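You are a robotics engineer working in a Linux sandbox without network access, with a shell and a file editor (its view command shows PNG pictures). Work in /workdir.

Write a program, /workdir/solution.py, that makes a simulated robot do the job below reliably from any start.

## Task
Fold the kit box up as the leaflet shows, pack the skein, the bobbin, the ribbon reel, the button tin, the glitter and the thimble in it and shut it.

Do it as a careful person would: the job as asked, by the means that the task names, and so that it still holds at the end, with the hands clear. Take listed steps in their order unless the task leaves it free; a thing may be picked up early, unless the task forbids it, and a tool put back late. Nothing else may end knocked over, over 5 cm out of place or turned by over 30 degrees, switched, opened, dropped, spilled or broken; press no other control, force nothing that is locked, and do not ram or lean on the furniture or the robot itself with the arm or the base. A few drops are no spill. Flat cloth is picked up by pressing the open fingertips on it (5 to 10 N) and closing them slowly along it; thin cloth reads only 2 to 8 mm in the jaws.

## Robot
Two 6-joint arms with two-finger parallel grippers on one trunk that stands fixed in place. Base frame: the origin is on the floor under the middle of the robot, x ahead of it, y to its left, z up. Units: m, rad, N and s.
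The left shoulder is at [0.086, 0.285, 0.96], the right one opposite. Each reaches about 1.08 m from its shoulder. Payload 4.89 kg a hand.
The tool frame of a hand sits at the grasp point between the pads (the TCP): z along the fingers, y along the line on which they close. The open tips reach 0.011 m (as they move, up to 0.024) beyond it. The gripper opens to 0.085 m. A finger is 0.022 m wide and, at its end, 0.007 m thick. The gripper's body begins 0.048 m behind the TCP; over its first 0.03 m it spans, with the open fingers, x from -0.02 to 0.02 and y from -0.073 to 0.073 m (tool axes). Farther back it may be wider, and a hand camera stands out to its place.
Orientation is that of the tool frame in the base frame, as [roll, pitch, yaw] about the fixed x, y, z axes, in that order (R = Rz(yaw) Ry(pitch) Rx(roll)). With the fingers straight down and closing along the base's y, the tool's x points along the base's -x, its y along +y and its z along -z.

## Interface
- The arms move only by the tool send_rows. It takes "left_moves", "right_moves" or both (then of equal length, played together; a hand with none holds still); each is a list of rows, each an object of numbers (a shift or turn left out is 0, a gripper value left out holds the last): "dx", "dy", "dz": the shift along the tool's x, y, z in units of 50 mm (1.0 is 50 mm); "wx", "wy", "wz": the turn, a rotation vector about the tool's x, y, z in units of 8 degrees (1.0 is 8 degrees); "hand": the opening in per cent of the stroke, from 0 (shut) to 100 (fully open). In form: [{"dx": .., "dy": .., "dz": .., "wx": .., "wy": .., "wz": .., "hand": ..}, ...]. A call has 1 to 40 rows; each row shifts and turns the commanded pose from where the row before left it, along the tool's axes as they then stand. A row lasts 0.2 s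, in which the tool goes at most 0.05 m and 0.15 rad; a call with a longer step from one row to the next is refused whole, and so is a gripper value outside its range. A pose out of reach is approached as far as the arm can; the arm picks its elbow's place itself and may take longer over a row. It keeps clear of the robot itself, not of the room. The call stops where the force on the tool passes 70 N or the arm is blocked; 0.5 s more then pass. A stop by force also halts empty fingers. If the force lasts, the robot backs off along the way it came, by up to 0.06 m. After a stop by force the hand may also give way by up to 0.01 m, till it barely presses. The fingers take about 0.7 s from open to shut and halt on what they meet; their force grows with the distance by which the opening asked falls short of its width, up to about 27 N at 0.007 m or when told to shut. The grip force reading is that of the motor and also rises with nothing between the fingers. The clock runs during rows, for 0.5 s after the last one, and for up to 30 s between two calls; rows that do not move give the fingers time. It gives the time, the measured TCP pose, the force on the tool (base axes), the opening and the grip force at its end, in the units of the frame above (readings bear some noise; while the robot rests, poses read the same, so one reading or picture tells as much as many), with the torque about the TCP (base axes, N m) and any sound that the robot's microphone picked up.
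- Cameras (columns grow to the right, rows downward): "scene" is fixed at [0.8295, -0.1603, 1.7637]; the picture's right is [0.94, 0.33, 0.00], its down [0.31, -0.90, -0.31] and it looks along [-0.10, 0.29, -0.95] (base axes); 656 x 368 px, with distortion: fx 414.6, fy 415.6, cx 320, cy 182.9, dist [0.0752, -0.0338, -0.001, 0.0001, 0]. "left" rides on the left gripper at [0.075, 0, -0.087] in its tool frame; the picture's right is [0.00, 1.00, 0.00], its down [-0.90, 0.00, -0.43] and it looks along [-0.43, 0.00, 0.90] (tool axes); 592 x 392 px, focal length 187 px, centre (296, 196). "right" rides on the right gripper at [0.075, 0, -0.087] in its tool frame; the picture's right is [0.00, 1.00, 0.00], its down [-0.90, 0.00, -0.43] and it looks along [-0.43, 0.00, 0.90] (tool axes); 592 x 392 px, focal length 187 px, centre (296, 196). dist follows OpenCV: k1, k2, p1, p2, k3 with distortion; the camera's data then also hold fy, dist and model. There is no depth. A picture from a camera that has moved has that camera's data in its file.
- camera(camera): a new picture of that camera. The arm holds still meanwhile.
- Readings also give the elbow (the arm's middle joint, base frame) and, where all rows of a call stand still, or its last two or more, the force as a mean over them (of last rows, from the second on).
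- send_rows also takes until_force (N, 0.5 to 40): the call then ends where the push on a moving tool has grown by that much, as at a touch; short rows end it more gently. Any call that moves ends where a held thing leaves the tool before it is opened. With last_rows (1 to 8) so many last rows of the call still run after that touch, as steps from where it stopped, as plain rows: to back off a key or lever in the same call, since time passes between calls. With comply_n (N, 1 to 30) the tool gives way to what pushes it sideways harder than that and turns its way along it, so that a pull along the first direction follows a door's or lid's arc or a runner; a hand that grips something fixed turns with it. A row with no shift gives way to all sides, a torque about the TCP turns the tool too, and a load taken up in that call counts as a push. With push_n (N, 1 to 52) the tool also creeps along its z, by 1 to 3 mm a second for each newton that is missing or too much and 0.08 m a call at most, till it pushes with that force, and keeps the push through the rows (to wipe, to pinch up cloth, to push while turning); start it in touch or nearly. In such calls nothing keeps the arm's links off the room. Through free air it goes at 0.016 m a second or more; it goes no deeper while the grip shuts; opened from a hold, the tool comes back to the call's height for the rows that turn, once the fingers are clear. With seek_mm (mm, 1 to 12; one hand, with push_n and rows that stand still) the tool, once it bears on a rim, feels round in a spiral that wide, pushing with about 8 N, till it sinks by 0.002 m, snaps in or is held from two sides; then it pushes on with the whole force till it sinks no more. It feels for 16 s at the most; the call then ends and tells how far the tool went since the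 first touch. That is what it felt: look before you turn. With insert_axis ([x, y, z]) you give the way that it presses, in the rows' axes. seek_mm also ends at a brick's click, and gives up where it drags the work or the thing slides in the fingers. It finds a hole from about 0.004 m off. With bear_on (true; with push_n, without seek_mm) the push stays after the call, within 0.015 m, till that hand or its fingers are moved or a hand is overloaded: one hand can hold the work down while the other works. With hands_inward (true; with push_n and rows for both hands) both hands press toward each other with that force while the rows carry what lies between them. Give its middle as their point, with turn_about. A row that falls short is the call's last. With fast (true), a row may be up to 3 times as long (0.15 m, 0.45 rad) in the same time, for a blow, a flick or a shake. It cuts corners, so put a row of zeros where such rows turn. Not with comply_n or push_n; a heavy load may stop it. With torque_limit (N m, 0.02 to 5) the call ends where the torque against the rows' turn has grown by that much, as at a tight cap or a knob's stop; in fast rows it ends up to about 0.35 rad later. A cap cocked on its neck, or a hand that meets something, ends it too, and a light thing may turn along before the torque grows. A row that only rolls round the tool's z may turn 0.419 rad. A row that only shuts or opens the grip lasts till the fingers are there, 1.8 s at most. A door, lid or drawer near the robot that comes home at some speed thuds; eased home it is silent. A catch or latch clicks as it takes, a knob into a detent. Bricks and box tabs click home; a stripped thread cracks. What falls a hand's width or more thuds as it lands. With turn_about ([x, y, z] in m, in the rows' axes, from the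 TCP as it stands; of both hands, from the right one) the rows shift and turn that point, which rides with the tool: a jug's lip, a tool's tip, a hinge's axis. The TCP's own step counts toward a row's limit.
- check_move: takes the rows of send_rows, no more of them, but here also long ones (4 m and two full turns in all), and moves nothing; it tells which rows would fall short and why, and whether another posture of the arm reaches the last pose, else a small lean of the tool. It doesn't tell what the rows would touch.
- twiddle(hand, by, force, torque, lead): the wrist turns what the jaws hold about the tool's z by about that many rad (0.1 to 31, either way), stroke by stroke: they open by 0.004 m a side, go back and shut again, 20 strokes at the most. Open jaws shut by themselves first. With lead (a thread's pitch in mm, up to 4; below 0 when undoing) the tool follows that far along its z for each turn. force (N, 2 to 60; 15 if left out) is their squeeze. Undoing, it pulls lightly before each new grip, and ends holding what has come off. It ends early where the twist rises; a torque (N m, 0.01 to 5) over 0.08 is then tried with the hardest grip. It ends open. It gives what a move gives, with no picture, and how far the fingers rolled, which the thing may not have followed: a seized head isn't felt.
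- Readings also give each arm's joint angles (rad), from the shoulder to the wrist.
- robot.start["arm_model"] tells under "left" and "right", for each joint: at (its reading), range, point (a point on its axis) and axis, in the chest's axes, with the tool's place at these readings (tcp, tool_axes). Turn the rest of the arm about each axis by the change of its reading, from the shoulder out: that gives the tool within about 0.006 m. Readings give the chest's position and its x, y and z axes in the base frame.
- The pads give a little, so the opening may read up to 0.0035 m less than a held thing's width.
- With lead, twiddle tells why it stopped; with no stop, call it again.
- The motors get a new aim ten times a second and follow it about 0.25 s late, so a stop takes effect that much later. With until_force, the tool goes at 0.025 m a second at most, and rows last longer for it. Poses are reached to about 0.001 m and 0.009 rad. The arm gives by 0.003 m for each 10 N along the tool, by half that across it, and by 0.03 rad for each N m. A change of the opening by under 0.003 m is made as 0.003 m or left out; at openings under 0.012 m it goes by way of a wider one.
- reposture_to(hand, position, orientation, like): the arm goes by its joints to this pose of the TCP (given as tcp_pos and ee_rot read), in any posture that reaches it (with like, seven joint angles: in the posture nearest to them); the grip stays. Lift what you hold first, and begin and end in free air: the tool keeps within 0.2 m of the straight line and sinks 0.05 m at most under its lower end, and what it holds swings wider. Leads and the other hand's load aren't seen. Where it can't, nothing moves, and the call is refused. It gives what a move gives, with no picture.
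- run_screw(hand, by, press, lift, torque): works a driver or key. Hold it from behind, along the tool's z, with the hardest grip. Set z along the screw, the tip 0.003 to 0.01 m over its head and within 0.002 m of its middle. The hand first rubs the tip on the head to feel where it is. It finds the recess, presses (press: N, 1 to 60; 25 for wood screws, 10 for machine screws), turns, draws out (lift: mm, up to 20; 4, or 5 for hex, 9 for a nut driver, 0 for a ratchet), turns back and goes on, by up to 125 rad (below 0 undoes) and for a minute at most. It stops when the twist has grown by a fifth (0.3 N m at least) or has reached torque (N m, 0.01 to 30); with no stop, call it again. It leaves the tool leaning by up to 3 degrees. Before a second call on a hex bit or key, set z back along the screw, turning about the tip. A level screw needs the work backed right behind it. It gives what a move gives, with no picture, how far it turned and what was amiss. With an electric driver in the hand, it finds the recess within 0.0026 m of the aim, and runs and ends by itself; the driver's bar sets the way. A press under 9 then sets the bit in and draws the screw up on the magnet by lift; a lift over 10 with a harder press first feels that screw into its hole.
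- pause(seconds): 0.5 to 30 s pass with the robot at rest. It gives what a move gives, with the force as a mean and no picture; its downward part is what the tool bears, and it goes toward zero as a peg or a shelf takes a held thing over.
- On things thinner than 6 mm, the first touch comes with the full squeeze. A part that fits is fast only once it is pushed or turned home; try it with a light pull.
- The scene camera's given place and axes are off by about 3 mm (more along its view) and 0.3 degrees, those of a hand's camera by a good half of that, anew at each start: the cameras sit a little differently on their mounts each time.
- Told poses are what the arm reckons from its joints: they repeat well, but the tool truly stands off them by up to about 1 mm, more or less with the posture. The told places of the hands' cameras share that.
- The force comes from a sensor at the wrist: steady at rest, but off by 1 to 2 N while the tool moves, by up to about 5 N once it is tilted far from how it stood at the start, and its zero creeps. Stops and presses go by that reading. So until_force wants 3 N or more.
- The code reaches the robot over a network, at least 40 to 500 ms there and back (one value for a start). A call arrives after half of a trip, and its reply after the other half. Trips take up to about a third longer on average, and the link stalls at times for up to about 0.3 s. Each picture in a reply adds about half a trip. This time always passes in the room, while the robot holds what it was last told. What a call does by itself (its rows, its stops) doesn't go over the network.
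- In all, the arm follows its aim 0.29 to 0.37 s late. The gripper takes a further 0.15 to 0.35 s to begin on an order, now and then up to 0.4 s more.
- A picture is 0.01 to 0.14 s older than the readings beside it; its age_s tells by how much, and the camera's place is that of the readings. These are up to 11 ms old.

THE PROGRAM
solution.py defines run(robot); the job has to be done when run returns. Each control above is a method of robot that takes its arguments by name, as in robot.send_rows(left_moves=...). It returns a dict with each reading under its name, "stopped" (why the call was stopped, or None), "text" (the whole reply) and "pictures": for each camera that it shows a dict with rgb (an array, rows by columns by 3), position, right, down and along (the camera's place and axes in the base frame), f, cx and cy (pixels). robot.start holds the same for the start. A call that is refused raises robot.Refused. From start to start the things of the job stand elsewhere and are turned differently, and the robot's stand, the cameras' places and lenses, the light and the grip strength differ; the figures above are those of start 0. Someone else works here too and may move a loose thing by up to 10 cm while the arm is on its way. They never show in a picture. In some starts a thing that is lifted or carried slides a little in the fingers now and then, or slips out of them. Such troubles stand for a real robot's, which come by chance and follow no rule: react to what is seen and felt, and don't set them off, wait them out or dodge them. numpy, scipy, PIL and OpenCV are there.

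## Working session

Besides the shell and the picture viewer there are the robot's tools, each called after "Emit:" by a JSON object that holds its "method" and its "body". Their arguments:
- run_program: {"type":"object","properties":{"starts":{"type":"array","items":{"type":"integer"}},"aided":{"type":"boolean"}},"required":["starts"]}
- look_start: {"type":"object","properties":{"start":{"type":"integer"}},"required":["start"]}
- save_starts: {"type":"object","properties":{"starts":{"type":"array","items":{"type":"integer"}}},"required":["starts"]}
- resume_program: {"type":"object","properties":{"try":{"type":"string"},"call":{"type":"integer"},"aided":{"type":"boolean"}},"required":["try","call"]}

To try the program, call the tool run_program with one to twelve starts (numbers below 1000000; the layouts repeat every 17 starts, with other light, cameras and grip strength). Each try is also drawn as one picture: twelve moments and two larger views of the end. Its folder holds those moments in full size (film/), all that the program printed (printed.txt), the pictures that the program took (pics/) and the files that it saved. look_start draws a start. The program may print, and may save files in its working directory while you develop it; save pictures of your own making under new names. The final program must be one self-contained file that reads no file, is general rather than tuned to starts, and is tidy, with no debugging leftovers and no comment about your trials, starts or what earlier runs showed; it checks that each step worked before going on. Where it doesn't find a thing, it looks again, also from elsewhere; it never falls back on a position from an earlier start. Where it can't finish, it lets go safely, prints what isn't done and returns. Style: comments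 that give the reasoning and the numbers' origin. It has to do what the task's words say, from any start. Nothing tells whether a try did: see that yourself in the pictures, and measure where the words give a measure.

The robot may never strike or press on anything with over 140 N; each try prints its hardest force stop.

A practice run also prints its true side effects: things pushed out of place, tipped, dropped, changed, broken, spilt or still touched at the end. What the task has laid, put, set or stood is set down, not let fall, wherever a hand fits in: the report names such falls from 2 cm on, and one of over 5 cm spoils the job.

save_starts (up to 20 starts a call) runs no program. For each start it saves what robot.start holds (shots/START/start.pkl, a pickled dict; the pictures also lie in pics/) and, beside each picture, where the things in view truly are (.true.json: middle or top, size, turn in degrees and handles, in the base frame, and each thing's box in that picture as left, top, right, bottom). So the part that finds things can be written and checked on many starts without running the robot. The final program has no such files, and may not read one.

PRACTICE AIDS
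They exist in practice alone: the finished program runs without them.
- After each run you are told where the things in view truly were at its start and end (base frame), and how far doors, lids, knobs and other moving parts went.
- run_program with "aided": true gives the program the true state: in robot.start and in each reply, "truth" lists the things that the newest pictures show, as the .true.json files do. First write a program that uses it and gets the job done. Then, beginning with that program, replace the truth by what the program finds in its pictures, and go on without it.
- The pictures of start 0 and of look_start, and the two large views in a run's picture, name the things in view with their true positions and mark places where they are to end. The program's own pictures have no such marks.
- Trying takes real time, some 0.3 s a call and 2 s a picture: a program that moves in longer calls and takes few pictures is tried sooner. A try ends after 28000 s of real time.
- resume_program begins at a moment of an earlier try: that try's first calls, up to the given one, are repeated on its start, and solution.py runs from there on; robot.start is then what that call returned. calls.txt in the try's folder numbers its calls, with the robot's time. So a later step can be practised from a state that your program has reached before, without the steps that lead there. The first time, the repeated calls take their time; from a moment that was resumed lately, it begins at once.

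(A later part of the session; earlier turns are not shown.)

```bash
cd /workdir && cat src/j_fold.py src/k_steps.py
```

```text
# ---------------------------------------------------------------------------------------------
# Folding
# ---------------------------------------------------------------------------------------------

U, V = vec(1, 0, 0), vec(0, 1, 0)
HANDED = {-1: RIGHT, 1: LEFT}


def support(axes, direction):
    """How far the shut tips' end stands out from its middle along a direction."""
    return PAD_X * abs(axes[:, 0] @ direction) + PAD_Y * abs(axes[:, 1] @ direction)


def pins(job, spots):
    """Stands that pin the card at one of these (cost, u, v).  The shut fingers lean along their
    width, the way in which they are stiff, to make room for the other hand."""
    stands = []
    for (cost, u, v), toward, lean in itertools.product(spots, range(0, 360, 30), (12, 22, 30)):
        for camera in (toward, toward + 180):
            axes = tool(camera, toward, lean)
            pose = job.box.pose(vec(u, v, CARD + support(axes, UP)), axes)
            stands.append(Stand(cost + abs(lean - 22) / 30, pose, 30))
    return lambda side: stands


def pusher(job, out, camera, lean):
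    """The poses that put the lower edge of the fingers' flat face at a point, where that face
    looks against `out` and leans sideways only."""
    axes = tool(azimuth(out) + camera, azimuth(out) + 90, lean)
    spot = TIP - PAD_X * cos(camera) * U
    return lambda point: job.box.pose(point + PAD_Y * abs(axes[2, 1]) * UP, axes, spot)


def pry(job, side, at, crease, out, radius, angle):
    """Lift a flat panel by its free edge: the pads skim the table up to it, press against it
    and take it up with them by friction.  It springs back to about half of `angle`."""
    hands, outward = job.hands, job.box.frame[:3, :3] @ out

    def beside(far, z):
        return at((crease + (radius + far) * out) * (1, 1, 0) + z * UP)

    hands.travel({side: (beside(7, 80), 0)})
    hands.go(side, beside(7, 6), touch='card')
    hands.go(side, beside(7, -3.5), step=1.2, touch='card')     # slowly, as the table is hard
    # The push tells where the table is.  The pads would stick on it, so they go 0.4 over it.
    # Beyond its edge they feel none; there they go lower, or the card slips out under them.
    push, sag = hands.force(side)[2], hands.pose[side][2, 3] - hands.measured(side)[2, 3]
    skim = push / hands.STIFFNESS - 3.1 if push > 2.5 else sag - 2
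    hands.go(side, beside(7, skim), beside(0.5, skim), step=3, touch='card')
    if push <= 2.5 and hands.force(side) @ outward > 7:
        # The table's edge lies just outside the card's, and they have to get over that.
        hands.go(side, beside(7, skim), beside(7, sag + 1), step=3, touch='card')
        skim = sag + 1
    bite = beside(-7.5, skim)       # aimed 7.5 into the edge, for 17 N
    hands.go(side, bite, step=4, touch='card')
    hands.press(side, -outward, 17, 5)
    more = hands.pose[side][:3, 3] - bite[:3, 3]
    hands.go(side, *[shifted(at(swung(crease, out, radius - 7.5, a, -2.5)), more)
                     for a in span(0, angle, 5.5)[1:]], touch='card')
    hands.go(side, at(swung(crease, out, radius + 8, angle + 1, -2)),
             at(swung(crease, out, radius + 10, angle / 2 - 5)), step=20, touch='card')


# Card springs back to 0.58 of the angle that it was held at for some seconds.  For each kind of
# panel: its depth, the angle to hold it at, and the seconds.  Sides and wings then stand square;
# the flap stays at 70, as it must be pushed in from outside when the lid comes down.
BENDS = {'side': (SIDE, 168, 5), 'wing': (FLAP, 160, 4), 'flap': (FLAP, 130, 4)}


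def bend(job, side, name, along, camera, lean, more=0):
    """Bend a side, a wing or the flap up, pushing `along` from the middle of its crease."""
    hands, now = job.hands, job.box.angle[name]
    _, crease, out, _ = PANELS[name]
    crease = crease + along * np.cross(UP, out)
    radius, angle, seconds = BENDS[name.split()[-1]]
    at, grasp = pusher(job, out, camera, lean), radius - 8.5
    how = dict(step=20, touch='card', shapes=[job.box.bent({name: 0})])

    def pushing(a):
        # Up to square the flat face pushes the edge, and from there on the tips push the back.
        point = swung(crease, out, radius, a, -1.5) - np.interp(a, (50, 90), (14, 8.5)) * UP
        point = point if a < 90 else swung(crease, out, grasp, a, -1.5)
        return at(vec(*point[:2], max(point[2], 4)))

    first = max(20, now - 25)
    behind = swung(crease, out, radius + 10, first) * (1, 1, 0)
    if now < 20:
        pry(job, side, at, crease, out, radius, 55)
    else:
        hands.travel({side: (at(behind + 85 * UP), 0)})
    hands.go(side, at(behind + 4.5 * UP), *map(pushing, span(first, angle + more, 7)), **how)
    hands.wait(seconds)
    clear = swung(crease, out, grasp, 95, -20)
    hands.go(side, *map(pushing, span(angle + more, 105, 15)), at(clear), at(clear + 55 * UP), **how)


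def bend_ear(job, side, name, camera, more=0):
    """Sweep an ear round into the box, from outside, where bending the side has left it."""
    _, crease, out, _ = PANELS[name]
    inward = -np.sign(crease[1]) * V
    crease = vec(crease[0], np.sign(crease[1]) * HALF_V, 9)

    def at(angle, gap=0, rise=0):
        # Leaning a little keeps the wider part of the fingers off the ear's top.
        back = out * sin(angle) - inward * cos(angle)
        axes = tool(camera, azimuth(back), np.interp(angle, (0, 100), (4, 11)))
        point = swung(crease, out, 40, angle, -CARD / 2 - gap - support(axes, back), inward)
        return job.box.pose(point + rise * UP, axes)

    hands, how = job.hands, dict(touch='card', shapes=[job.box.bent({name: 180})])
    first = min(job.box.angle[name] - 8, 30)
    hands.travel({side: (at(first, 8, 75), 0)})
    hands.go(side, at(first, 8), *map(at, span(first, 162 + more, 15)), **how)
    hands.wait(3)
    hands.go(side, *map(at, span(162 + more, 72, 20)), at(72, 0, 75), step=25, **how)


def raise_front(job, side, hand):
    """Raise the front wall, iron its top over, and hold the inner wall about level."""
    hands, at, v = job.hands, pusher(job, U, 180, 0), -hand * 8 * V
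    floor, top = vec(HALF_U, 0, CARD / 2) + v, vec(HALF_U, 0, 53) + v
    how = dict(touch='card', shapes=())
    if job.box.corners()['inner wall'][:, 2].max() < job.room.top + 11:
        pry(job, side, at, vec(140, 0, CARD / 2) + v, U, 52, 62)
    else:
        hands.travel({side: (at(vec(202, 0, 90) + v), 0)})
    track = [vec(202, 0, 4) + v]
    for angle in span(8, 104, 6):
        point = swung(floor, U, 99 if angle > 20 else 102, angle, -1.5)
        track.append(point - min(14, point[2] - 4) * UP)
    # The top is only 6.5 wide, so that push may have bent the crease beyond it alone.  The wall is
    # let back and pushed up again at 8 from that crease, where the top has twice its leverage.
    track += [vec(u, 0, z) + v for u, z in ((105, 92), (152, 80), (150, 54))]
    hands.go(side, *map(at, track), step=20, **how)
    hands.go(side, *[at(swung(floor, U, 65, angle)) for angle in span(56, 92, 9)], step=10, **how)
    hands.go(side, *[job.box.pose(swung(top, UP, 14.5, angle, 0, -U), tool(180, 180, angle / 5),
                                  TIP + PAD_X * U) for angle in span(30, 110, 10)], **how)
    # The crease needs force and time to yield at that short lever.
    hands.press(side, -UP, 24, 7)
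    hands.wait(3)
    hands.expect_height(side, 50, 60)       # 55 on a top that lies flat, 62 on one that stands
    hands.go(side, rolling(job, 58, v[1], 56), step=10, **how)


def rolling(job, u, v, z):
    """The pose of the hand that rolls the inner wall down, with its tips' front edge at a point.
    It leans back just enough to keep off the other hand's camera."""
    return job.box.pose(vec(u, v, z), tool(180, 180, 33), TIP - PAD_X * U)


HOLD = (88, 34)     # u and z to aim the holding hand at: 20 into the wall's top, for 28 N
ON_TOP = (45, 58)   # the height that its tips then stay at: 50, or 34 if they miss the top


def holding(job, hand, u, z, v=11, camera=50):
    """The pose of the hand that holds the front wall's top, from the right (`hand` -1) or the
    left (1).  Its tips' lower edge slopes down outward, so it presses down and in at once; with
    `camera` 0 that edge is level."""
    axes = tool(180 + hand * camera, hand * 90, 30)
    return job.box.pose(vec(u, hand * v, z), axes, TIP + hand * 7 * V)


def roll(job, side, hand):
    """Bring the other hand onto the front wall's top, and roll the inner wall down."""
    other, how = OTHER[side], dict(touch='card', shapes=(), close=True)
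    job.hands.travel({side: (rolling(job, 58, -hand * 8, 56), 0),
                      other: (holding(job, hand, 92, 95, 90), 0)}, touch='card', shapes=())
    job.hands.go(other, holding(job, hand, 97, 70), **how)
    job.hands.go(other, holding(job, hand, 93, 51), holding(job, hand, *HOLD), step=6, **how)
    roll_down(job, side, hand)


def catch_front(job, side, hand):
    """Push a front wall that has sprung back upright again, and slip onto its top."""
    def behind(angle, gap=0, rise=0):
        u, _, z = swung(vec(HALF_U, 0, CARD / 2), U, WALL, angle)
        return holding(job, hand, u + 7 + gap, z - 14 + rise)

    now, how = job.box.angle['front wall'], dict(touch='card', shapes=())
    job.hands.travel({side: (behind(now, 16, 85), 0)})
    job.hands.go(side, behind(now, 16), *map(behind, span(now, 92, 8)), step=15, **how)
    job.hands.go(side, holding(job, hand, 92, 53), holding(job, hand, 88, 53),
                 holding(job, hand, *HOLD), step=5, **how)


def roll_again(job, side, hand):
    """Bring the other hand onto the inner wall, and roll that down."""
    other = OTHER[side]
    job.hands.expect_height(side, *ON_TOP)
    job.hands.travel({side: (holding(job, hand, *HOLD), 0),
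                      other: (rolling(job, 15, -hand * 25, 115), 0)}, touch='card', shapes=())
    job.hands.go(other, rolling(job, 50, -hand * 8, 72), touch='card', shapes=(), close=True)
    roll_down(job, other, hand)


def roll_down(job, side, hand):
    """Roll the inner wall down till its two tabs click into their slots.  They scrape over the
    floor on the way, which takes 20 N, and the other hand holds against that."""
    hands, other, how = job.hands, OTHER[side], dict(touch='card', shapes=(), close=True)
    hold, clicks = functools.partial(holding, job, hand), job.hands.clicks

    def down(angle, v):
        return rolling(job, *swung(vec(80.5, -hand * v, 54), -U, 13 + 0.45 * angle, angle, 0.5, -UP))

    def squeeze(*ways):
        hands.move({side: [rolling(job, u, hand * 4, z) for u, z, _ in ways],
                    other: [hold(u, HOLD[1]) for _, _, u in ways]}, step=3, **how)

    hands.expect_height(other, *ON_TOP)
    hands.go(side, *[down(angle, 8 - angle / 6.5) for angle in span(25, 65, 10)], step=10, **how)
    squeeze((70, 15, 86), (75, 17, 84), (79, 19, 83), (83, 21, 82), (86, 22, 81))
    for _ in range(2 if hands.live else 1):
        # Push on, and upward so that friction eases the tabs; then draw and press the wall down.
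        for more in range(3, 19, 3):
            if hands.clicks >= clicks + 2 or norm(hands.force(side)) > 36:
                break
            squeeze((86 + more, 22 + more / 4, 81 - 0.6 * more))
        squeeze((87, 13, 83))
        hands.go(other, hold(83, HOLD[1], camera=0), **how)
        if hands.clicks >= clicks + 2:
            break
    # The inner hand leaves first, as a wall that has not locked would spring up against it.
    hands.move({side: [rolling(job, u, hand * 4, z) for u, z in ((60, 18), (25, 26), (10, 85))],
                other: [hold(86, HOLD[1], camera=0)] * 3}, step=15, **how)
    hands.go(other, hold(86, 75, camera=0), hold(92, 110, 90, 0), **how)


def raise_back(job, side, hand, camera, slant):
    """Raise the back wall, and the lid with it, by a wing.  The hand turns with the wing, from
    leaning back by `slant`.  The wall sinks to about 30 again, but its crease is made."""
    hands, crease = job.hands, vec(-HALF_U, hand * 87, CARD / 2)

    def at(angle, off=0):
        axes = tool(camera, 0, angle - slant)
        return job.box.pose(swung(crease, -U, 138, angle, 16) - off * axes[:, 2], axes)

    without_wing = [job.box.bent({f'{HANDED[hand]} wing': 0})]
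    hands.travel({side: (at(0, 90), 34)})
    hands.go(side, at(0), touch='card', shapes=without_wing)
    hands.grip(side, 0, shapes=without_wing)
    hands.expect_hold(side, 1, 8)
    hands.go(side, *map(at, span(0, 88, 6)), step=25, touch='card', shapes=())
    hands.wait(3)
    hands.go(side, *map(at, span(80, 45, 8)), step=25, touch='card', shapes=())
    hands.grip(side, 42, shapes=())
    hands.go(side, at(45, 85), touch='card', shapes=())


def drag(job, side, goal, hand, along, camera, lean):
    """Take the box by a side that stands, and slide it over the table to the frame `goal`."""
    hands, name = job.hands, f'{HANDED[hand]} side'
    axes = turn(U, hand * (job.box.angle[name] - 90)) @ tool(camera, 0, lean)
    grip = frame(swung(vec(along, hand * HALF_V, CARD / 2), hand * V, 24, job.box.angle[name])
                 - axes @ TIP, axes)
    start, how = job.box.frame, dict(touch='card', shapes=[job.box.bent({name: 0})])
    hands.travel({side: (shifted(start @ grip, 75 * UP), 34)})
    hands.go(side, start @ grip, **how)
    hands.grip(side, 0, shapes=how['shapes'])
    hands.expect_hold(side, 1, 8)
    far, angle = apart(start, goal)
    hands.go(side, *between(start, goal, math.ceil(max(far / 15, angle / 3, 1))) @ grip,
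             touch='card', shapes=())
    job.place_box(job.box.moved(goal))
    hands.grip(side, 34, shapes=())
    hands.nudge(side, 75 * UP, touch='card', shapes=[job.box.bent({name: 0})])


# ---------------------------------------------------------------------------------------------
# The ways of doing each fold
# ---------------------------------------------------------------------------------------------

def plan_bend(job, name, more=0):
    """The pin stands nearly in line with the push, or the blank would turn about it."""
    _, crease, out, _ = PANELS[name]
    kind, along = name.split()[-1], np.cross(UP, out)
    depths = {'side': (126, 150, 100), 'wing': (109, 135, 87), 'flap': (96, 130, 170, 250)}[kind]
    spots = [(abs(off) / 40 + i / 5, *(crease - depth * out + off * along)[:2])
             for i, depth in enumerate(depths) for off in (-25, 0, 25)]
    variants = [(abs(off) / 40 + abs(lean) / 3, (side, name, off, camera, lean, more))
                for side in OTHER for off in (0, -20, 20) for camera in (0, 180) for lean in (0, -8, 8)]
    shapes = [job.box.bent({name: angle}) for angle in (45, 90, 135, 165)]
    return job.plan(bend, variants, pins(job, spots), shapes)


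def plan_ear(job, name, more=0):
    end, hand = np.sign(PANELS[name][1][:2])
    spots = [(abs(u + 30) / 100 + abs(v + 20) / 100, end * u, hand * v)
             for u in (-70, -30, 10) for v in (-50, -20, 10)]
    variants = [(abs(cos(camera)), (side, name, camera, more))
                for side in OTHER for camera in range(0, 360, 45)]
    shapes = [job.box.bent({name: angle}) for angle in (-40, 45, 90, 135, 165)]
    return job.plan(bend_ear, variants, pins(job, spots), shapes)


def plan_two(job, first, second, stands, shapes):
    """A step that one hand begins while the other pins the box, and that both finish."""
    ways = [job.plan(second, [(0, (side, hand))]) for side in OTHER for hand in HANDED]
    way = job.plan(first, [(way.cost, way.arguments) for way in ways if way], stands, shapes)
    return way and way._replace(sequel=second)


def plan_front(job, name, more=0):
    spots = [(abs(u + 35) / 100, u, v) for u in (-35, -70, -120) for v in (-35, 0, 35)]
    shapes = [job.box.bent({'front wall': 90, 'wall top': 90})]
    rolled = job.box.angle['wall top'] + job.box.angle['inner wall']
    scripts = (raise_front, roll) if rolled < 65 else (catch_front, roll_again)
    return plan_two(job, *scripts, pins(job, spots), shapes)


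def plan_back(job, name, more=0):
    spots = [(0, u, v) for u in (0, 30) for v in (-35, 0, 35)]
    variants = [(abs(slant - 40) / 20, (side, hand, camera, slant)) for side in OTHER
                for hand in HANDED for camera in (0, 180) for slant in (25, 40, 55)]
    shapes = [job.box.bent({'back wall': angle}) for angle in (45, 75, 95)]
    return job.plan(raise_back, variants, pins(job, spots), shapes)


def plan_shut(job, name, more=0):
    # The pin bears on the outer half of the front wall's top, clear of the flap.
    stands, away = [], 45 * UP + 45 * heading(job.box.yaw)
    for hand, toward, lean in itertools.product(HANDED, (75, 55, 30, 0), (30, 45)):
        axes = tool(hand * toward, hand * toward, lean)
        edge = vec(87, hand * 35, 54.5)
        stands.append(Stand(0, job.box.pose(edge, axes, TIP + PAD_X * U), 18, away))
    shapes = [job.box.bent(AJAR)]
    return plan_two(job, lower_lid, tuck, lambda side: stands, shapes)


def plan_drag(job, goal):
    variants = [(abs(along) / 60 + abs(lean) / 20, (side, goal, hand, along, camera, lean))
                for hand in HANDED if abs(job.box.angle[f'{HANDED[hand]} side'] - 90) < 25
                for side in OTHER for along in (-45, -25, 0, 25, 45) for camera in (0, 180)
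                for lean in (0, -20, 20)]
    shapes = [job.box.moved(pose) for pose in between(job.box.frame, goal, 4)]
    return job.plan(drag, variants, job.parking, shapes)


# A fold: how it is planned, the angles that it leaves, and the least angle that will do for each
# panel that is looked at afterwards.
Fold = collections.namedtuple('Fold', 'plan angles least')


def leaflet_folds():
    """The folds in the leaflet's order."""
    folds = {}
    for hand in (RIGHT, LEFT):
        # Bending a side far over presses its ears on the floor, which leaves them bent outward.
        side, ears = f'{hand} side', (f'{hand} front ear', f'{hand} back ear')
        folds[side] = Fold(plan_bend, {side: 90, **dict.fromkeys(ears, -40)},
                           {side: 82, **dict.fromkeys(ears, -90)})
    for ear in (f'{hand} {end} ear' for end in ('front', 'back') for hand in (RIGHT, LEFT)):
        folds[ear] = Fold(plan_ear, {ear: 90}, {ear: 80})
    folds['front wall'] = Fold(plan_front, dict.fromkeys(LOCKED, 89.5), {'front wall': 80})
    for wing in ('right wing', 'left wing'):
        folds[wing] = Fold(plan_bend, {wing: 90}, {wing: 84})
    folds['flap'] = Fold(plan_bend, {'flap': 70}, {'flap': 52})
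    folds['back wall'] = Fold(plan_back, {'back wall': 32, 'lid': 1}, {'back wall': 18})
    folds['lid'] = Fold(plan_shut, {'back wall': 90, 'lid': 91, 'flap': 90}, {'back wall': 80})
    return folds


FOLDS = leaflet_folds()


# ---------------------------------------------------------------------------------------------
# Where the box is best worked on
# ---------------------------------------------------------------------------------------------

# Runs of folds that are best done in one place, and the (x, y, yaw) where to begin the search for
# it: there the arms' model has most room for them.
STAGES = [(list(FOLDS)[:7], [(600, 100, 0)]),
          (list(FOLDS)[7:11], [(670, 100, 10), (660, 250, -35)]),
          (list(FOLDS)[11:], [(540, 150, 40), (640, 0, -30)])]


def forecast(job, pose, names):
    """The cost of these folds with the box at a pose; infinite if one cannot be done there."""
    trial, total = job.twin(), 0
    trial.place_box(job.box.moved(pose))
    states = {}
    for name in names:
        states[name], trial.room.box = trial.box, trial.box.bent(FOLDS[name].angles)
    # The late folds are the most demanding, so they are asked first.
    for name in reversed(names):
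        trial.room.box = states[name]
        way = FOLDS[name].plan(trial, name)
        if way is None:
            return np.inf
        total += max(way.cost - 4, 0)     # up to 4 is what any fold may cost in a good place
    return total


def free_places(job):
    """Level frames to which the box can be slid without sweeping anything or leaving the table."""
    box, room = job.box, job.room
    rim = np.vstack([carry(pose, np.insert(EDGES[name][0][::4], 2, 0, axis=1))
                     for name, pose in box.moved(np.eye(4)).panel_frames().items()
                     if name != 'wall top' and name != 'floor'])
    solids = room.fixed_solids() + [thing.solid() for thing in room.things.values()
                                    if not is_packed(job, thing)]
    # While the lid is flat, the pin needs the table under it and under the floor.  Later the box
    # has to stand on the table with room to spare, as the raised lid's weight hangs out behind.
    borne = ([(u, v, 0) for u in (-280, 65) for v in (-70, 70)] if box.angle['back wall'] < 15
             else [(u, v, 0) for u in (-100, 95) for v in (-100, 100)])

    def gaps(poses):
        points = rim @ poses[:, :3, :3].transpose(0, 2, 1) + poses[:, None, :3, 3]
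        return np.array([solid.distance(points).min() for solid in solids])

    need = np.minimum(gaps(box.frame[None]) - 3, 15)
    for x, y, yaw in itertools.product(range(460, 760, 30), range(-200, 360, 25), range(-60, 61, 10)):
        pose = level(vec(x, y, room.top), yaw)
        far, angle = apart(box.frame, pose)
        if far < 260 and carry(invert(room.table) @ pose, borne)[:, :2].min() > 5:
            way = between(box.frame, pose, math.ceil((far + 6 * angle) / 20) + 1)
            yield pose, lambda way=way: (gaps(way[-1:]) > need).all() and (gaps(way) > need).all()


def best_move(job, names):
    """A planned drag to where these folds go well, or None if it is best to stay."""
    def scaled(x, y, yaw):
        return vec(x / 50, y / 90, yaw / 20)

    spots = next(spots for stage, spots in STAGES if names[-1] in stage)
    best = (forecast(job, job.box.frame, names) - 2, None)
    if best[0] <= 0:
        return None
    places = list(free_places(job))
    points = np.array([scaled(*pose[:2, 3], azimuth(pose[:3, 0])) for pose, _ in places]).reshape(-1, 3)
    rank = np.min([norm(points - scaled(*spot)) for spot in spots], axis=0)
    rank += 0.3 * norm(points - scaled(*job.box.origin[:2], job.box.yaw))
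    budget = 40
    while budget > 0 and best[0] > 1 and rank.min(initial=np.inf) < np.inf:
        i = rank.argmin()
        rank[i], (pose, is_free) = np.inf, places[i]
        if is_free():
            cost = forecast(job, pose, names)
            way = plan_drag(job, pose) if cost < best[0] else None
            best = (cost, way) if way else best
            # Try somewhere else next, and not for long once there is a place that will do.
            rank += 1.5 * np.exp(-norm(points - points[i]) ** 2)
            budget -= 1 if best[0] == np.inf else 4
    return best[1]
```

```bash
cd /workdir && cat src/h_plan.py src/i_look.py src/l_shut.py; cat d_log.py; cat d_x.py; cat d_run.py
```

```text
# ---------------------------------------------------------------------------------------------
# Choosing how to do a step
# ---------------------------------------------------------------------------------------------

CAMERA = vec(75, 0, -87)    # where a hand's camera sits, in the tool frame
# Standard errors of a camera's place and turn on its mount, from the robot's description.
MOUNT_DOUBT = vec(2, 2, 3, 0.25, 0.25, 0.25)


def risk(gap, spare=2):
    """Gaps under 25 and joints near their stops cost extra, on the scale of a step's variants."""
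    return np.where((gap < 0) | (spare < 1), np.inf,
                    (np.clip(25 - gap, 0, 25) / 8) ** 2 + 2 * np.clip(2 - spare, 0, 1))


class Stand:
    """A place for the hand that does not act: in the air, or pressing down with a force."""

    def __init__(self, cost, pose, force=0, away=70 * UP):
        self.cost, self.pose, self.force = cost, pose, force
        self.above = shifted(pose, away) if force else pose


# A planned step: the script's arguments, the hands that rehearsed it, the idle hand's stand, and
# the script that both hands go on with, if any.
Way = collections.namedtuple('Way', 'cost script arguments trial stand sequel', defaults=[None] * 5)


class Job:
    """The robot, what it knows of the room, and the means to plan a step."""

    def __init__(self, robot):
        self.room = Room()
        self.hands = RealHands(robot, self.room)
        self.mounts = {camera: np.zeros(6) for camera in (LEFT, RIGHT, 'scene')}
        self.load = None        # one of the six things, while a hand holds it

    @property
    def box(self):
        return self.room.box

    def place_box(self, box):
        """Take the box to be elsewhere, and what is packed in it along with it."""
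        change = box.frame @ invert(self.box.frame)
        self.room.things = {name: thing.moved(change @ thing.frame) if is_packed(self, thing) else thing
                            for name, thing in self.room.things.items()}
        self.room.box = box

    def pictures_in(self, reply):
        arms = [Posture(side, self.hands.measured(side)).spheres(self.hands.width(side))
                for side in OTHER]
        return [Picture(shot, camera, arms, self.mounts) for camera, shot in reply['pictures'].items()]

    def picture(self, camera):
        pictures = self.pictures_in(self.hands.call('camera', camera=camera))
        return next(picture for picture in pictures if picture.camera == camera)

    def twin(self, sides=OTHER):
        """A copy to rehearse with, that has these hands only."""
        twin = copy.copy(self)
        twin.room = copy.copy(self.room)
        twin.room.box, twin.room.things = self.box.bent({}), dict(self.room.things)
        twin.hands = Hands(twin.room, {side: self.hands.pose[side] for side in sides},
                           {side: self.hands.opening[side] for side in sides})
        return twin

    def rehearse(self, script, arguments, sides=OTHER):
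        """Play a script on the model.  Returns the hands that played it, or None if it fails."""
        trial = self.twin(sides)
        try:
            script(trial, *arguments)
        except NoWay:
            return None
        return trial.hands

    def plan(self, script, variants, stands=None, shapes=None):
        """The cheapest Way to do a step, or None.

        `variants` are (cost, arguments) for the script.  With `stands`, the first argument is the
        one hand that the script moves, and stands(side) lists places for the other; `shapes` are
        then the states of the box that it must keep clear of.
        """
        best, rated = Way(np.inf), {}
        for cost, arguments in sorted(variants, key=lambda variant: variant[0]):
            if cost >= best.cost:
                break
            trial = self.rehearse(script, arguments, arguments[:1] if stands else OTHER)
            if trial is None:
                continue
            cost += risk(trial.least, trial.spare) + sum(
                self.effort(side, Posture(side, pose))[0] for side, (pose, _) in trial.first.items())
            if not stands:
                best = Way(cost, script, arguments, trial) if cost < best.cost else best
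                continue
            other = OTHER[arguments[0]]
            if other not in rated:
                places = stands(other)
                costs, spheres = self.rate(other, [[stand.above, stand.pose] for stand in places],
                                           0, 'card', shapes)
                costs += [stand.cost for stand in places]
                rated[other] = [(costs[i], places[i], spheres[i]) for i in costs.argsort()]
            swept = np.concatenate(trial.swept)
            for more, stand, spheres in rated[other]:
                if cost + more >= best.cost:
                    break
                # A few poses of the acting hand rule out most places quickly.
                if cost + more + risk(gap_between(swept[::10], spheres[1]).min()) < best.cost:
                    gap = min(gap_between(swept, spheres[1]).min(), gap_between(swept[0], spheres[0]))
                    total = cost + more + risk(gap)
                    best = Way(total, script, arguments, trial, stand) if total < best.cost else best
        return best if best.cost < np.inf else None

    def rate(self, side, poses, opening, touch, shapes=None):
        """For each row of poses, what it costs an arm to take them all, and its spheres there."""
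        posture, rows = Posture(side, poses), np.shape(poses)[:2]
        spheres = posture.spheres(opening)
        gaps = np.minimum(self.room.gap(spheres, touch, shapes), own_gap(spheres))
        costs = risk(gaps.reshape(rows).min(1), posture.spare.reshape(rows).min(1))
        return costs + self.effort(side, posture)[::rows[1]], spheres.reshape(*rows, -1, 3)

    def parking(self, side):
        """Places in the air for an idle hand: where it is, or high up on its own side."""
        here, outward = self.hands.pose[side], 1 if side == LEFT else -1
        if self.load and side == self.load.side:
            return [Stand(0, here)]
        stands = [Stand(0, here)] if self.room.gap(self.hands.spheres(side))[0] > 25 else []
        for x, y in itertools.product((300, 450, 600), (100, 250, 400, 550)):
            place = vec(x, outward * y, self.room.top + 340)
            posture = Posture(side, frame(place, tool(180)))
            pose = posture.rolled_to(Posture(side, here).joints[:, 5].clip(-2.5, 2.5))[0]
            stands.append(Stand(1, pose))
        return stands

    def effort(self, side, posture):
        """A small cost for the way from where an arm is to each pose of a posture."""
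        here = self.hands.pose[side]
        roll = posture.joints[:, 5] - Posture(side, here).joints[:, 5]
        return np.abs(roll) / 8 + norm(posture.poses[:, :3, 3] - here[:3, 3]) / 1000

    def begin(self, way):
        """Bring both hands to where a planned step starts."""
        goals = dict(way.trial.first)
        if way.stand is not None:
            other = OTHER[way.arguments[0]]
            goals[other] = way.stand.above, 0 if way.stand.force else self.hands.opening[other]
        self.hands.travel(goals)

    def view(self, target, distance, sides=OTHER, cameras=range(0, 360, 45)):
        """A picture of a point from about straight above, by a hand whose camera stands toward
        one of these azimuths.  It comes in a list, which is empty if no hand gets there."""
        # This line of sight passes through the part of the picture that the fingers leave free.
        spot = CAMERA + distance * vec(-0.1, 0, 1)

        def look_from(job, side, axes):
            job.hands.travel({side: (frame(target - axes @ spot, axes), STROKE)})

        variants = []
        for side, camera, lean in itertools.product(sides, cameras, (0, 15, 30, 45)):
            axes = tool(camera, azimuth(self.hands.home(side)[:3, 3] * (0, 1, 0) - target), lean)
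            if not self.load or side != self.load.side:
                variants.append((lean / 8, (side, axes)))
        way = self.plan(look_from, variants, self.parking)
        if way is None:
            return []
        self.begin(way)
        return [self.picture(way.arguments[0])]


# ---------------------------------------------------------------------------------------------
# Looking
# ---------------------------------------------------------------------------------------------

def survey(job):
    """Find the blank, the table and the leaflet, and learn how the cameras sit on their mounts."""
    hands, room = job.hands, job.room
    pictures = job.pictures_in(hands.reply)
    hands.move({side: [shifted(pose, UP * max(5, room.top + 330 - pose[2, 3]))]
                for side, pose in hands.pose.items()}, step=45)
    box = search_box(Box((0, 0, room.top), 0), pictures, range(-180, 180, 4), vec(600, 100), 560)
    room.box = box = fit_box(box, pictures, dict(x=20, y=20, z=20, yaw=5), mounts=MOUNT_DOUBT)[0]
    room.table = find_table(pictures, box)
    for camera in (0, 90, -90, 180):
        room.leaflet = find_leaflet(pictures, box)
        if room.leaflet is not None:
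            break
        pictures += job.view(carry(box.frame, (0, 100, 0)), 430, cameras=[box.yaw + camera])
    else:
        raise Trouble('the leaflet was not found, so the arms cannot keep clear of it')
    # Two pictures with the camera on opposite sides tell its mount's error from the blank's place.
    for side, camera in ((LEFT, -90), (LEFT, 90), (RIGHT, 90), (RIGHT, -90)):
        pictures += job.view(carry(box.frame, (-30, 0, 0)), 260, [side],
                             [box.yaw + camera + more for more in (0, -25, 25)])
    room.box = fit_box(box, pictures, dict(x=5, y=5, z=5, yaw=1), mounts=MOUNT_DOUBT)[0]
    room.top = job.box.origin[2] = feel_top(job)
    for mount in job.mounts.values():
        mount[:] = 0
    room.box = fit_box(job.box, pictures, dict(x=5, y=5, yaw=1), mounts=MOUNT_DOUBT)[0]
    borne, expected = edge_tally(job.box, pictures, PANELS)
    if borne < 0.5 * expected:
        raise Trouble('the flat blank was not found')
    room.table[2, 3] = room.leaflet[2, 3] = room.top
    return pictures


def feel_top(job):
    """The table's height, from a touch on the blank."""
    def touch(job, side, camera):
        job.hands.travel({side: (job.box.pose(vec(-30, 0, 90), tool(camera)), 0)})
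        job.hands.nudge(side, -82 * UP, step=20, touch='card')
        job.hands.press(side, -UP, 10, 18)

    way = job.plan(touch, [(0, (side, camera)) for side in OTHER for camera in range(0, 360, 90)],
                   job.parking)
    if way is None:
        raise NoWay('the blank is out of reach')
    job.begin(way)
    touch(job, *way.arguments)
    side = way.arguments[0]
    height = carry(job.hands.measured(side), TIP)[2] - CARD
    job.hands.nudge(side, 90 * UP)
    return height


def look(job, changed=(), pictures=None):
    """Find the box anew, and the angles of the `changed` panels: first from where the hands are,
    then from right above, and at last by a search all round."""
    pictures = pictures or [job.picture(side) for side in OTHER]
    target = np.mean([job.box.corners()[name].mean(0) for name in ('floor', *changed)], axis=0)
    for attempt in range(5):
        box, sure = locate(job.box, pictures, changed)
        if not sure and attempt > 1:
            box = search_box(job.box, pictures, job.box.yaw + span(-60, 60, 3), job.box.origin, 160)
            box, sure = locate(box, pictures, changed)
        if sure:
            job.place_box(box)
            return
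        if attempt == 1:
            pictures.append(job.picture('scene'))
        cameras = job.box.yaw + 135 * attempt + vec(-45, 0, 45) if attempt else range(0, 360, 45)
        pictures += job.view(target, 260 + 30 * attempt, cameras=cameras)
    # A panel that shows too little of itself is taken to stand where it fits best, if all else fits.
    box, sure = locate(box, pictures)
    if not sure:
        raise Trouble('the box was not seen well enough')
    job.place_box(box)


def look_at_lid(job):
    """Find how the lid stands: roughly, so that the hands can keep clear of it, and then from both
    sides and from behind, where a gap under it shows."""
    pictures = [job.picture(camera) for camera in job.mounts]
    job.place_box(swing_lid(job.box, pictures))
    for camera in (90, -90, 180):
        pictures += job.view(job.box.origin + WALL * UP, 270, cameras=job.box.yaw + camera + vec(0, -25, 25))
    job.place_box(swing_lid(job.box, pictures))
    look(job, pictures=pictures)


def glance(job, cameras=OTHER):
    """Correct the box's place from where the hands are, if it is seen well enough from there."""
    if job.hands.live:
        box, sure = locate(job.box, [job.picture(camera) for camera in cameras])
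        if sure:
            job.place_box(box)


def find(job, name):
    """Find a thing anew: from above its place, with the camera on several sides, and at last from
    all over the table.  In good views it has a likeness of 0.5 to 0.9, while other things, edges
    and shadows seldom get to 0.4."""
    room, pictures, last = job.room, [], job.room.things[name]
    spots = grid(room.table, span(120, 780, 220), span(110, 550, 220)).reshape(-1, 3)
    spots = [last.middle()] * 3 + sorted(spots, key=lambda spot: norm(spot - last.middle()))
    for attempt, spot in enumerate(spots):
        cameras = 135 * attempt + vec(-45, 0, 45) if attempt else range(0, 360, 45)
        pictures = pictures[-2:] + job.view(spot, 260, cameras=cameras)
        match = match_near(room, last, pictures)
        if match.likeness < 0.5:
            # It may have been moved by 100, or have slipped from the fingers and tipped over.
            # What looks like it elsewhere has to do so from right above as well.
            other = match_far(room, name, pictures, spot, 150)
            if other.likeness > max(match.likeness, 0.35):
                pictures += job.view(other.thing.middle(), 240)
                match = match_far(room, name, pictures, other.thing.middle(), 50)
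        if match.likeness > 0.42:
            room.things[name] = match.thing
            return
    raise Trouble(f'the {name} was not found')


def find_all(job, pictures):
    """Find the six things.  The blank takes up the near half of the table, and has been seen."""
    room = job.room
    for spot in grid(room.table, (560, 780), (110, 300)).reshape(-1, 3):
        pictures += job.view(spot, 300)
    middle = carry(room.table, (*TABLE_SIZE / 2, 0))
    for name in SIZES:
        match = match_far(room, name, pictures, middle, 550, tips=[0])
        room.things[name] = match.thing
        if match.likeness < 0.5:
            find(job, name)


def check_things(job, pictures, wanted=()):
    """See that the `wanted` things are where they are taken to be.  Find them anew if not, and so
    any other thing whose place these pictures show to be bare."""
    for name, thing in list(job.room.things.items()):
        match = match_near(job.room, thing, pictures)
        if name not in wanted:
            gone = match.views > 0.9 and match.likeness < 0.15
        elif match.likeness > 0.5:
            gone, job.room.things[name] = False, match.thing
        else:
            # In the hand's shadow a thing loses its gloss, so a faint likeness will do in its place.
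            gone = match.likeness < 0.25 or apart(match.thing.frame, thing.frame)[0] > 4
        if gone:
            find(job, name)


# ---------------------------------------------------------------------------------------------
# Shutting the lid
# ---------------------------------------------------------------------------------------------

LID_CREASE = vec(-HALF_U, 0, 53)    # once the back wall stands
AJAR = {'back wall': 88, 'lid': 48}  # as far as the lid goes while the other hand pins the box


def on_lid(job, hand, slope, off=vec(0, 0, 0)):
    """The pose of the shut hand that holds the lid down at a slope, near its free end.  It works
    left (`hand` 1) or right (-1) of the middle, and leans that way to make room for the other."""
    lean = min((90 - slope) * 0.45, 22)
    point = swung(LID_CREASE + hand * 50 * V, U, 140, slope, 1.5 + PAD_X * sin(lean))
    return job.box.pose(point + off, tool(hand * 90, hand * 90, lean), TIP + hand * 7 * V)


def lower_lid(job, side, hand):
    """Push the back wall up from behind, and the lid over."""
    def at(point):
        return job.box.pose(point + hand * 50 * V, tool(hand * 90), TIP + hand * 7 * V)

    job.hands.travel({side: (at(vec(-310, 0, 220)), 0)})
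    track = [at(vec(-310, 0, 75))]
    track += [at(swung(vec(-HALF_U, 0, CARD / 2), -U, 216, angle) - 22 * UP) for angle in span(30, 90, 6)]
    track += [on_lid(job, hand, slope) for slope in (84, 76, 66, 56, 48, 41)]
    job.hands.go(side, *track, step=20, touch='card', shapes=())
    job.box.angle.update(AJAR)


def tuck(job, side, hand):
    """Take the lid over with the other hand, fold the flap in behind the front wall and press the
    lid down, while the first hand stands behind the box."""
    hands, other, how = job.hands, OTHER[side], dict(touch='card', shapes=(), close=True)
    crease = LID_CREASE - hand * 25 * V

    def straddling(slope, lower, rise=0):
        # One open finger lies on the lid, 42 from its corner, and the other at `lower`.
        upper = swung(crease, U, LID - 42, slope, 1.5)
        opening, slant = norm(lower - upper), math.degrees(math.atan2(*(upper - lower)[[2, 0]] * (1, -1)))
        return job.box.pose((upper + lower) / 2 + rise * UP, tool(-hand * 90, 0, slant),
                            reach(opening) * UP), opening

    def on_flap(slope, angle, rise=0, depth=23):
        corner = swung(crease, U, LID, slope)
        return straddling(slope, swung(corner, U, depth, slope - angle, 1.5), rise)

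    def behind(u, z):
        return job.box.pose(vec(u, crease[1], z), tool(180, 180, 15), reach(70) * UP), 70

    flap = job.box.angle['flap']
    hands.travel({side: (on_lid(job, hand, 41), 0), other: on_flap(28, flap, 75)}, touch='card', shapes=())
    hands.go(side, on_lid(job, hand, 35), on_lid(job, hand, 29), step=8, **how)
    job.box.angle['lid'] = 60
    glance(job)
    hands.go(other, on_flap(28, flap, 25), on_flap(28, flap, 10), on_flap(28, flap),
             on_flap(25, flap + 3), on_flap(22, flap + 7), **how)
    hands.go(side, on_lid(job, hand, 29, vec(-10, hand * 10, 25)),
             job.box.pose(vec(-60, hand * 80, 130), tool(hand * 135, hand * 120, 15)),
             behind(-125, 90), **how)
    hands.go(side, behind(-112, 38), behind(-97, 38), step=10, **how)
    hands.go(other, *[on_flap(*way) for way in ((20, 84), (19, 92), (18, 98), (18, 104), (15, 104),
                                                (12, 104), (9, 104, 0, 20))], **how)
    hands.go(other, *[straddling(slope, vec(u, crease[1], z))
                      for slope, u, z in ((6, 84, 60), (3, 90, 59), (0, 94, 58), (-1.5, 94, 57))], **how)
    hands.wait(5)
    hands.nudge(other, 10 * UP, step=3, **how)
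    hands.nudge(other, 60 * UP, **how)
    hands.go(side, behind(-122, 38), behind(-142, 100), step=10, **how)




# ---- development harness (not part of the final program) ----
import pickle,traceback,base64,builtins,time
np.set_printoptions(suppress=True,precision=1,linewidth=200)
REC=[]; NCALL=[0]; JOB=[None]; STATES={}; TRUTH={}
def log(*a):
    with open('log.txt','a') as f: builtins.print(*a,file=f)
_call=RealHands.call
def _logged(self,control,**kw):
    r=_call(self,control,**kw); NCALL[0]+=1
    if control=='camera':
        tt=r.get('truth') or []; tt=tt.get('things',tt) if isinstance(tt,dict) else tt
        TRUTH.clear(); TRUTH.update({t['name']:t for t in tt})
        REC.append(dict({k:v for k,v in {**self.reply,**r}.items() if k not in('arm_model','pictures')},n=NCALL[0],box=box_state(self.room.box),mounts=copy.deepcopy(JOB[0].mounts),
            pictures={c:{k:v for k,v in s.items() if k!='rgb'} for c,s in r['pictures'].items()}))
        log(NCALL[0],'  pic',kw['camera'],true_line(self.room.box))
    else:
        ex=[l[:170] for l in r['text'].split('\n') if l and not l.startswith(('left','right','chest','time_s')) and 'as much as was asked' not in l and 'stops so far' not in l]
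        out=[]
        for s in OTHER:
            if s+'_moves' in kw or norm(self.force(s))>3:
                p=carry(self.measured(s),TIP); f=self.force(s); b=self.room.box
                if b is not None: p=carry(invert(b.frame),p); f=f@b.frame[:3,:3]
                out.append(f"{s[0].upper() if s+'_moves' in kw else s[0]}{p.round(1)} F{f.round(0)} w{self.width(s):.0f}")
        log(NCALL[0],'t%.0f'%r['time_s'],' '.join(out),('STOP '+str(r['stopped'])[:75]) if r['stopped'] else '',ex or '')
    return r
RealHands.call=_logged
def box_state(b): return None if b is None else (b.origin.copy(),b.yaw,dict(b.angle))
TNAME={'right side':'left side','left side':'right side','right front ear':'left front ear','left front ear':'right front ear','right back ear':'left back ear','left back ear':'right back ear','right wing':'left lid wing','left wing':'right lid wing','flap':'lid flap'}
def short(n): return ''.join(w[0] for w in n.split()) if ' ' in n else n
def true_line(b):
    if not TRUTH or b is None: return ''
    out=[]
    if 'kit box' in TRUTH:
        t=TRUTH['kit box']; out.append(f"true@{carry(invert(b.frame),1000*vec(*t['centre']))[:2]} {wrap(t['yaw']-90-b.yaw):.1f} tilt{t['tilt']}")
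    for n in PANELS:
        t=TRUTH.get('kit box '+TNAME.get(n,n))
        if t and 'now' in t and abs(t['now'])>1: out.append(f"{short(n)}={t['now']:.0f}")
    for n in SIZES:
        t=TRUTH.get(n)
        if t and (n not in LAST or norm(vec(*t['centre'])-LAST[n]['centre'])>0.004 or t['tilt']!=LAST[n]['tilt']):
            LAST[n]=t; log('    TRUE',n,1000*vec(*t['centre']),'inbox',carry(invert(b.frame),1000*vec(*t['centre'])),'yaw',t['yaw'],'tilt',t['tilt'])
    return ' '.join(out)
LAST={}
def mark(name):
    j=JOB[0]; log('=====',name,'call',NCALL[0])
    st={k:v for k,v in j.__dict__.items() if k not in('hands','room','load')}
    room=dict(j.room.__dict__); room['box']=box_state(j.room.box); room['things']={n:dict(t.__dict__) for n,t in j.room.things.items()}
    STATES[name]=dict(n=NCALL[0],job=copy.deepcopy(st),room=copy.deepcopy(room),pose=dict(j.hands.pose),opening=dict(j.hands.opening),zero=dict(j.hands.zero))
    pickle.dump(STATES,open('states.pkl','wb')); pickle.dump(REC,open('rec.pkl','wb'))
def restore(robot,st):
    extra='left_tcp_pos' not in robot.start
    class R:
        Refused=robot.Refused
        start=robot.pause(seconds=0.5) if extra else robot.start
        def __getattr__(s,k): return getattr(robot,k)
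    j=Job(R()); JOB[0]=j; j.__dict__.update(st['job']); j.room.__dict__.update(st['room']); NCALL[0]=st['n']+extra
    o,y,a=st['room']['box']; j.room.box=Box(o,y); j.room.box.angle=a
    j.room.things={}
    for n,d in st['room']['things'].items(): t=Thing.__new__(Thing); t.__dict__.update(d); j.room.things[n]=t
    j.hands.pose,j.hands.opening,j.hands.zero=st['pose'],st['opening'],st['zero']
    return j
def guarded(f):
    def run(robot):
        try: f(robot)
        except Exception:
            log(traceback.format_exc()); builtins.print(traceback.format_exc()[-500:])
        pickle.dump(REC,open('rec.pkl','wb'))
    return run

NAMES=list(SIZES)
def est_line(b):
    return f"est@{b.origin.round(1)} {b.yaw:.1f} "+' '.join(f"{short(n)}={a:.0f}" for n,a in b.angle.items() if abs(a)>1)
_locate=locate
def locate(box,pictures,changed=()):
    b,sure=_locate(box,pictures,changed)
    log('    locate',len(pictures),sure,[f'{x:.0f}/{y}' for x,y in [edge_tally(b,pictures,n) for n in [PANELS,*([n] for n in changed)]]],est_line(b),'|',true_line(b))
    return b,sure
_begin=Job.begin
def begin(self,way):
    log('    begin %.1f'%way.cost,way.script.__name__,[a if not isinstance(a,np.ndarray) else '' for a in way.arguments],'least %.0f'%way.trial.least,(carry(invert(self.box.frame),carry(way.stand.pose,TIP)).round(),(way.stand.pose[:3,2]@self.box.frame[:3,:3]).round(2).tolist()) if way.stand and way.stand.force else '')
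    _begin(self,way)
Job.begin=begin
def true_things(job):
    for n in NAMES:
        if n in TRUTH: job.room.things[n]=Thing(n,level(vec(*1000*vec(*TRUTH[n]['centre'][:2]),job.room.top),TRUTH[n]['yaw'] if n=='skein' else 0))

_follow=RealHands.follow
def follow(self,side,poses,opening):
    n=NCALL[0]; _follow(self,side,poses,opening)
    if NCALL[0]>n:
        m=self.measured(side); b=self.pose[side]
        log('    off',side[0],(m[:3,3]-b[:3,3]).round(1),Rotation.from_matrix(m[:3,:3]@b[:3,:3].T).as_rotvec(degrees=True).round(1))
RealHands.follow=follow
def snap(job,*cams):
    for c in cams or ('scene',): job.picture(c)

def print(*a): log('PRINT',*a); builtins.print(*a)

@guarded
def run(robot):
    job=restore(robot,STATE)
    fold(job,'right wing')
    fold(job,'left wing')
    fold(job,'flap')


_steps=steps
def steps():
    for purpose,step,args in _steps():
        def wrapped(job,*a,step=step,purpose=purpose):
            JOB[0]=job
            try: step(job,*a)
            except Exception:
                log(traceback.format_exc()); raise
            mark(purpose)
        yield purpose,wrapped,args
_find=find
def find(job,name):
    _find(job,name); t=job.room.things[name]; s=''
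    if name in LAST: s=' err %.0f'%norm(t.frame[:2,3]-1000*vec(*LAST[name]['centre'][:2]))
    log('    found',name,t.frame[:2,3],'tip',t.tip,'yaw %.0f'%azimuth(t.frame[:3,0]),'inbox',carry(invert(job.box.frame),t.frame[:3,3])[:2],s)
_near=match_near
def match_near(room,thing,pictures):
    m=_near(room,thing,pictures)
    if m.views>0.5: log('      near',thing.name,thing.tip,'%.2f/%.1f'%m[1:],len(pictures))
    return m
run=guarded(run)
```

```bash
cd /workdir && export OMP_NUM_THREADS=1 OPENBLAS_NUM_THREADS=1; cat t_reel.py; python t_reel.py 2>&1 | tail -50; sed -n 1,70p src/g_things.py; ls runs | tail -20
```

```text
import glob,pickle,re,sys
import numpy as np
for d in sorted(glob.glob('runs/05[468]*')):
    L=[l.rstrip() for l in open(d+'/log.txt')]
    a=[i for i,l in enumerate(L) if l.startswith('===== pack the bobbin')]; b=[i for i,l in enumerate(L) if l.startswith('===== pack the ribbon')]
    if not b: continue
    n0,n1=int(L[a[0]].split()[-1]),int(L[b[0]].split()[-1])
    rec=pickle.load(open(d+'/rec.pkl','rb')); out=[]
    for r in rec:
        if n0<r['n']<=n1:
            for s in ('left','right'):
                if 0.03<r[s+'_width']<0.05: out.append('%s w%.1f g%.0f'%(s[0],r[s+'_width']*1000,r[s+'_grip_force']))
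    g=[r[s+'_grip_force'] for r in rec for s in ('left','right') if r[s+'_width']<0.001]
    print(d[5:],out[1::2],'shut force %.0f'%np.median(g),[l[-90:] for l in L[a[0]:b[0]] if 'heard' in l or 'PRINT' in l])
054_start2 ['l w44.9 g26', 'l w44.9 g26', 'l w44.9 g26', 'r w42.0 g0'] shut force 19 []
054_start3 ['l w44.9 g21', 'l w44.9 g21', 'r w42.0 g0', 'r w42.0 g0', 'r w42.0 g0', 'r w42.0 g0', 'r w42.0 g0', 'r w42.0 g0'] shut force 18 [' The ribbon reel gave trouble: stopped in row 15 (left hand): the held thing left the tool']
054_start5 ['r w44.8 g24'] shut force 19 []
056_start0 ['l w44.8 g27', 'l w44.8 g27', 'l w44.8 g26', 'r w42.0 g0'] shut force 16 []
056_start1 ['l w44.8 g24', 'l w44.8 g24', 'l w44.8 g23', 'r w42.0 g0'] shut force 18 []
056_start4 ['l w44.8 g21', 'l w44.8 g21', 'l w44.8 g21', 'r w42.2 g0'] shut force 17 []
056_start8 ['l w44.9 g22'] shut force 18 []
058_start10 ['r w39.2 g39'] shut force 36 ["295 t587 R[ 231.4 -131.8    0.3] F[ 0. -0.  3.] w39  ['heard: crack']"]
058_start11 ['l w42.0 g32', 'l w42.0 g32'] shut force 28 []
058_start12 ['l w44.9 g29', 'l w44.9 g29', 'l w44.9 g29', 'r w42.0 g0'] shut force 23 []
058_start13 ['l w42.0 g0', 'l w42.0 g0', 'l w42.0 g0', 'l w42.0 g0'] shut force 32 [".6  194.4] F[-1. -6. -2.] w42 R[ 302.  -170.1    0.8] F[-1.  0.  3.] w40  ['heard: crack']"]
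058_start14 ['l w43.2 g30', 'l w43.2 g30'] shut force 28 []
058_start16 ['l w40.5 g36'] shut force 32 ["295 t580 L[ 321.6 -287.     5.7] F[-1. -0.  2.] w40  ['heard: crack']"]
058_start7 ['l w42.0 g0', 'l w42.0 g0', 'l w42.0 g0', 'l w42.0 g0'] shut force 26 []
058_start9 ['l w44.5 g26', 'l w44.5 g26', 'l w44.5 g26', 'r w42.0 g0'] shut force 22 []
# ---------------------------------------------------------------------------------------------
# The six things
# ---------------------------------------------------------------------------------------------

# Length, width and height of each, in the order of packing; all but the skein stand on end.
SIZES = {'skein': (81, 35, 32), 'bobbin': (28, 28, 27), 'ribbon reel': (46, 46, 19),
         'button tin': (42, 42, 21), 'glitter': (32, 32, 24), 'thimble': (20, 20, 22)}

# Paints, read off close pictures: red, green and blue in per cent of the table's brightness, and
# the share of the ground's colour that a shiny face mirrors.
GROUND, MIRROR, STEEL = (0, 0, 0, 1), (0, 0, 0, 0.75), (80, 81, 86, 0)
WHITE, WOOL, BAND = (133, 133, 137, 0), (126, 130, 140, 0), (43, 62, 53, 0)
WOOD, THREAD, HOLE = (107, 89, 67, 0), (10, 35, 15, 0), (50, 45, 40, 0)
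RIBBON, PRINT, BLUE, GOLD = (50, 17, 17, 0), (125, 105, 108, 0), (45, 54, 88, 0), (93, 76, 38, 0)

# Each thing is round about one axis.  Its profile lists rims on that axis: how far along it, the
# radius, and the paint of the band that leads there.
PROFILES = {
    'skein': [(0, 3, WOOL), (3, 8, WOOL), (11, 14, WOOL), (25, 17, WOOL), (56, 17, BAND),
              (70, 14, WOOL), (78, 8, WOOL), (81, 3, WOOL)],
    'bobbin': [(0, 3, HOLE), (0, 14, WOOD), (2.5, 14, WOOD), (2.5, 12, WOOD), (24.5, 12, THREAD),
               (24.5, 14, WOOD), (27, 14, WOOD), (27, 2.5, WOOD), (27, 0, HOLE)],
    'ribbon reel': [(0, 23, WHITE), (1, 21, WHITE), (18, 21, RIBBON), (19, 23, WHITE),
                    (19, 21.5, WHITE), (19, 19.5, PRINT), (19, 5, WHITE), (19, 0, HOLE)],
    'button tin': [(0, 20, STEEL), (19, 21, MIRROR), (21, 20, STEEL), (21, 18, WHITE), (21, 0, BLUE)],
    'glitter': [(0, 15.5, GOLD), (24, 16, GOLD), (24, 13.5, GOLD), (24, 0, WHITE)],
    'thimble': [(0, 9.5, MIRROR), (17, 7, MIRROR), (21, 5, STEEL), (22, 0, STEEL), (15, 3.5, WHITE)]}
RING = np.array([heading(angle) for angle in range(0, 360, 15)])


class Thing:
    """One of the six things.  Its frame is level, under its middle, with x along its length.
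    `tip` is the angle of its axis from upright: 90 if it lies along x, 180 if upside down."""

    def __init__(self, name, pose, tip=0):
        self.name, self.frame, self.tip = name, pose, 90 if name == 'skein' else tip
        self.length, self.width, self.height = SIZES[name]
        if name != 'skein' and tip == 90:
            self.length, self.height = max(self.height, self.width), self.width

    def middle(self):
        return self.frame[:3, 3] + UP * self.height / 2

    def solid(self):
        return Solid(shifted(self.frame, UP * self.height / 2),
                     ((self.length - self.width) / 2, 0, self.height / 2), self.width / 2)

    def moved(self, pose):
        thing = copy.copy(self)
        thing.frame = pose
        return thing

    def outline(self, poses):
        """Points round its foot, for each of these poses."""
        along = span(-1, 1, 0.5)[:, None, None] * vec((self.length - self.width) / 2, 0, 0)
        points = np.unique((along + RING[1::2] * self.width / 2).reshape(-1, 3), axis=0)
        return points @ poses[:, :3, :3].transpose(0, 2, 1) + poses[:, None, :3, 3]

    def drawn(self, eye, cell):
        """Its paints as seen from `eye` on the level through its middle, at `cell` a pixel.  Its
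        middle is the picture's."""
        heights, radii, paints = zip(*PROFILES[self.name])
        heights = vec(*heights) - max(heights) / 2
        axes = self.frame[:3, :3] @ turn((0, 1, 0), self.tip)
        rims = (vec(*radii)[:, None, None] * RING + heights[:, None, None] * UP) @ axes.T
        eye = eye - self.middle()
        flat = (eye + (rims - eye) * eye[2] / (eye[2] - rims[..., 2:]))[..., :2] / cell
        size = 2 * math.ceil(np.abs(flat).max() + 7 / cell) + 1
        # Painted three times too large, for smooth edges.  Bands far from the eye come first, and
        # of those on one face the outer ones.
054_start5
054_start6
055_start2
056_start0
056_start1
056_start4
056_start6
056_start7
056_start8
057_start7
058_start10
058_start11
058_start12
058_start13
058_start14
058_start15
058_start16
058_start6
058_start7
058_start9
```

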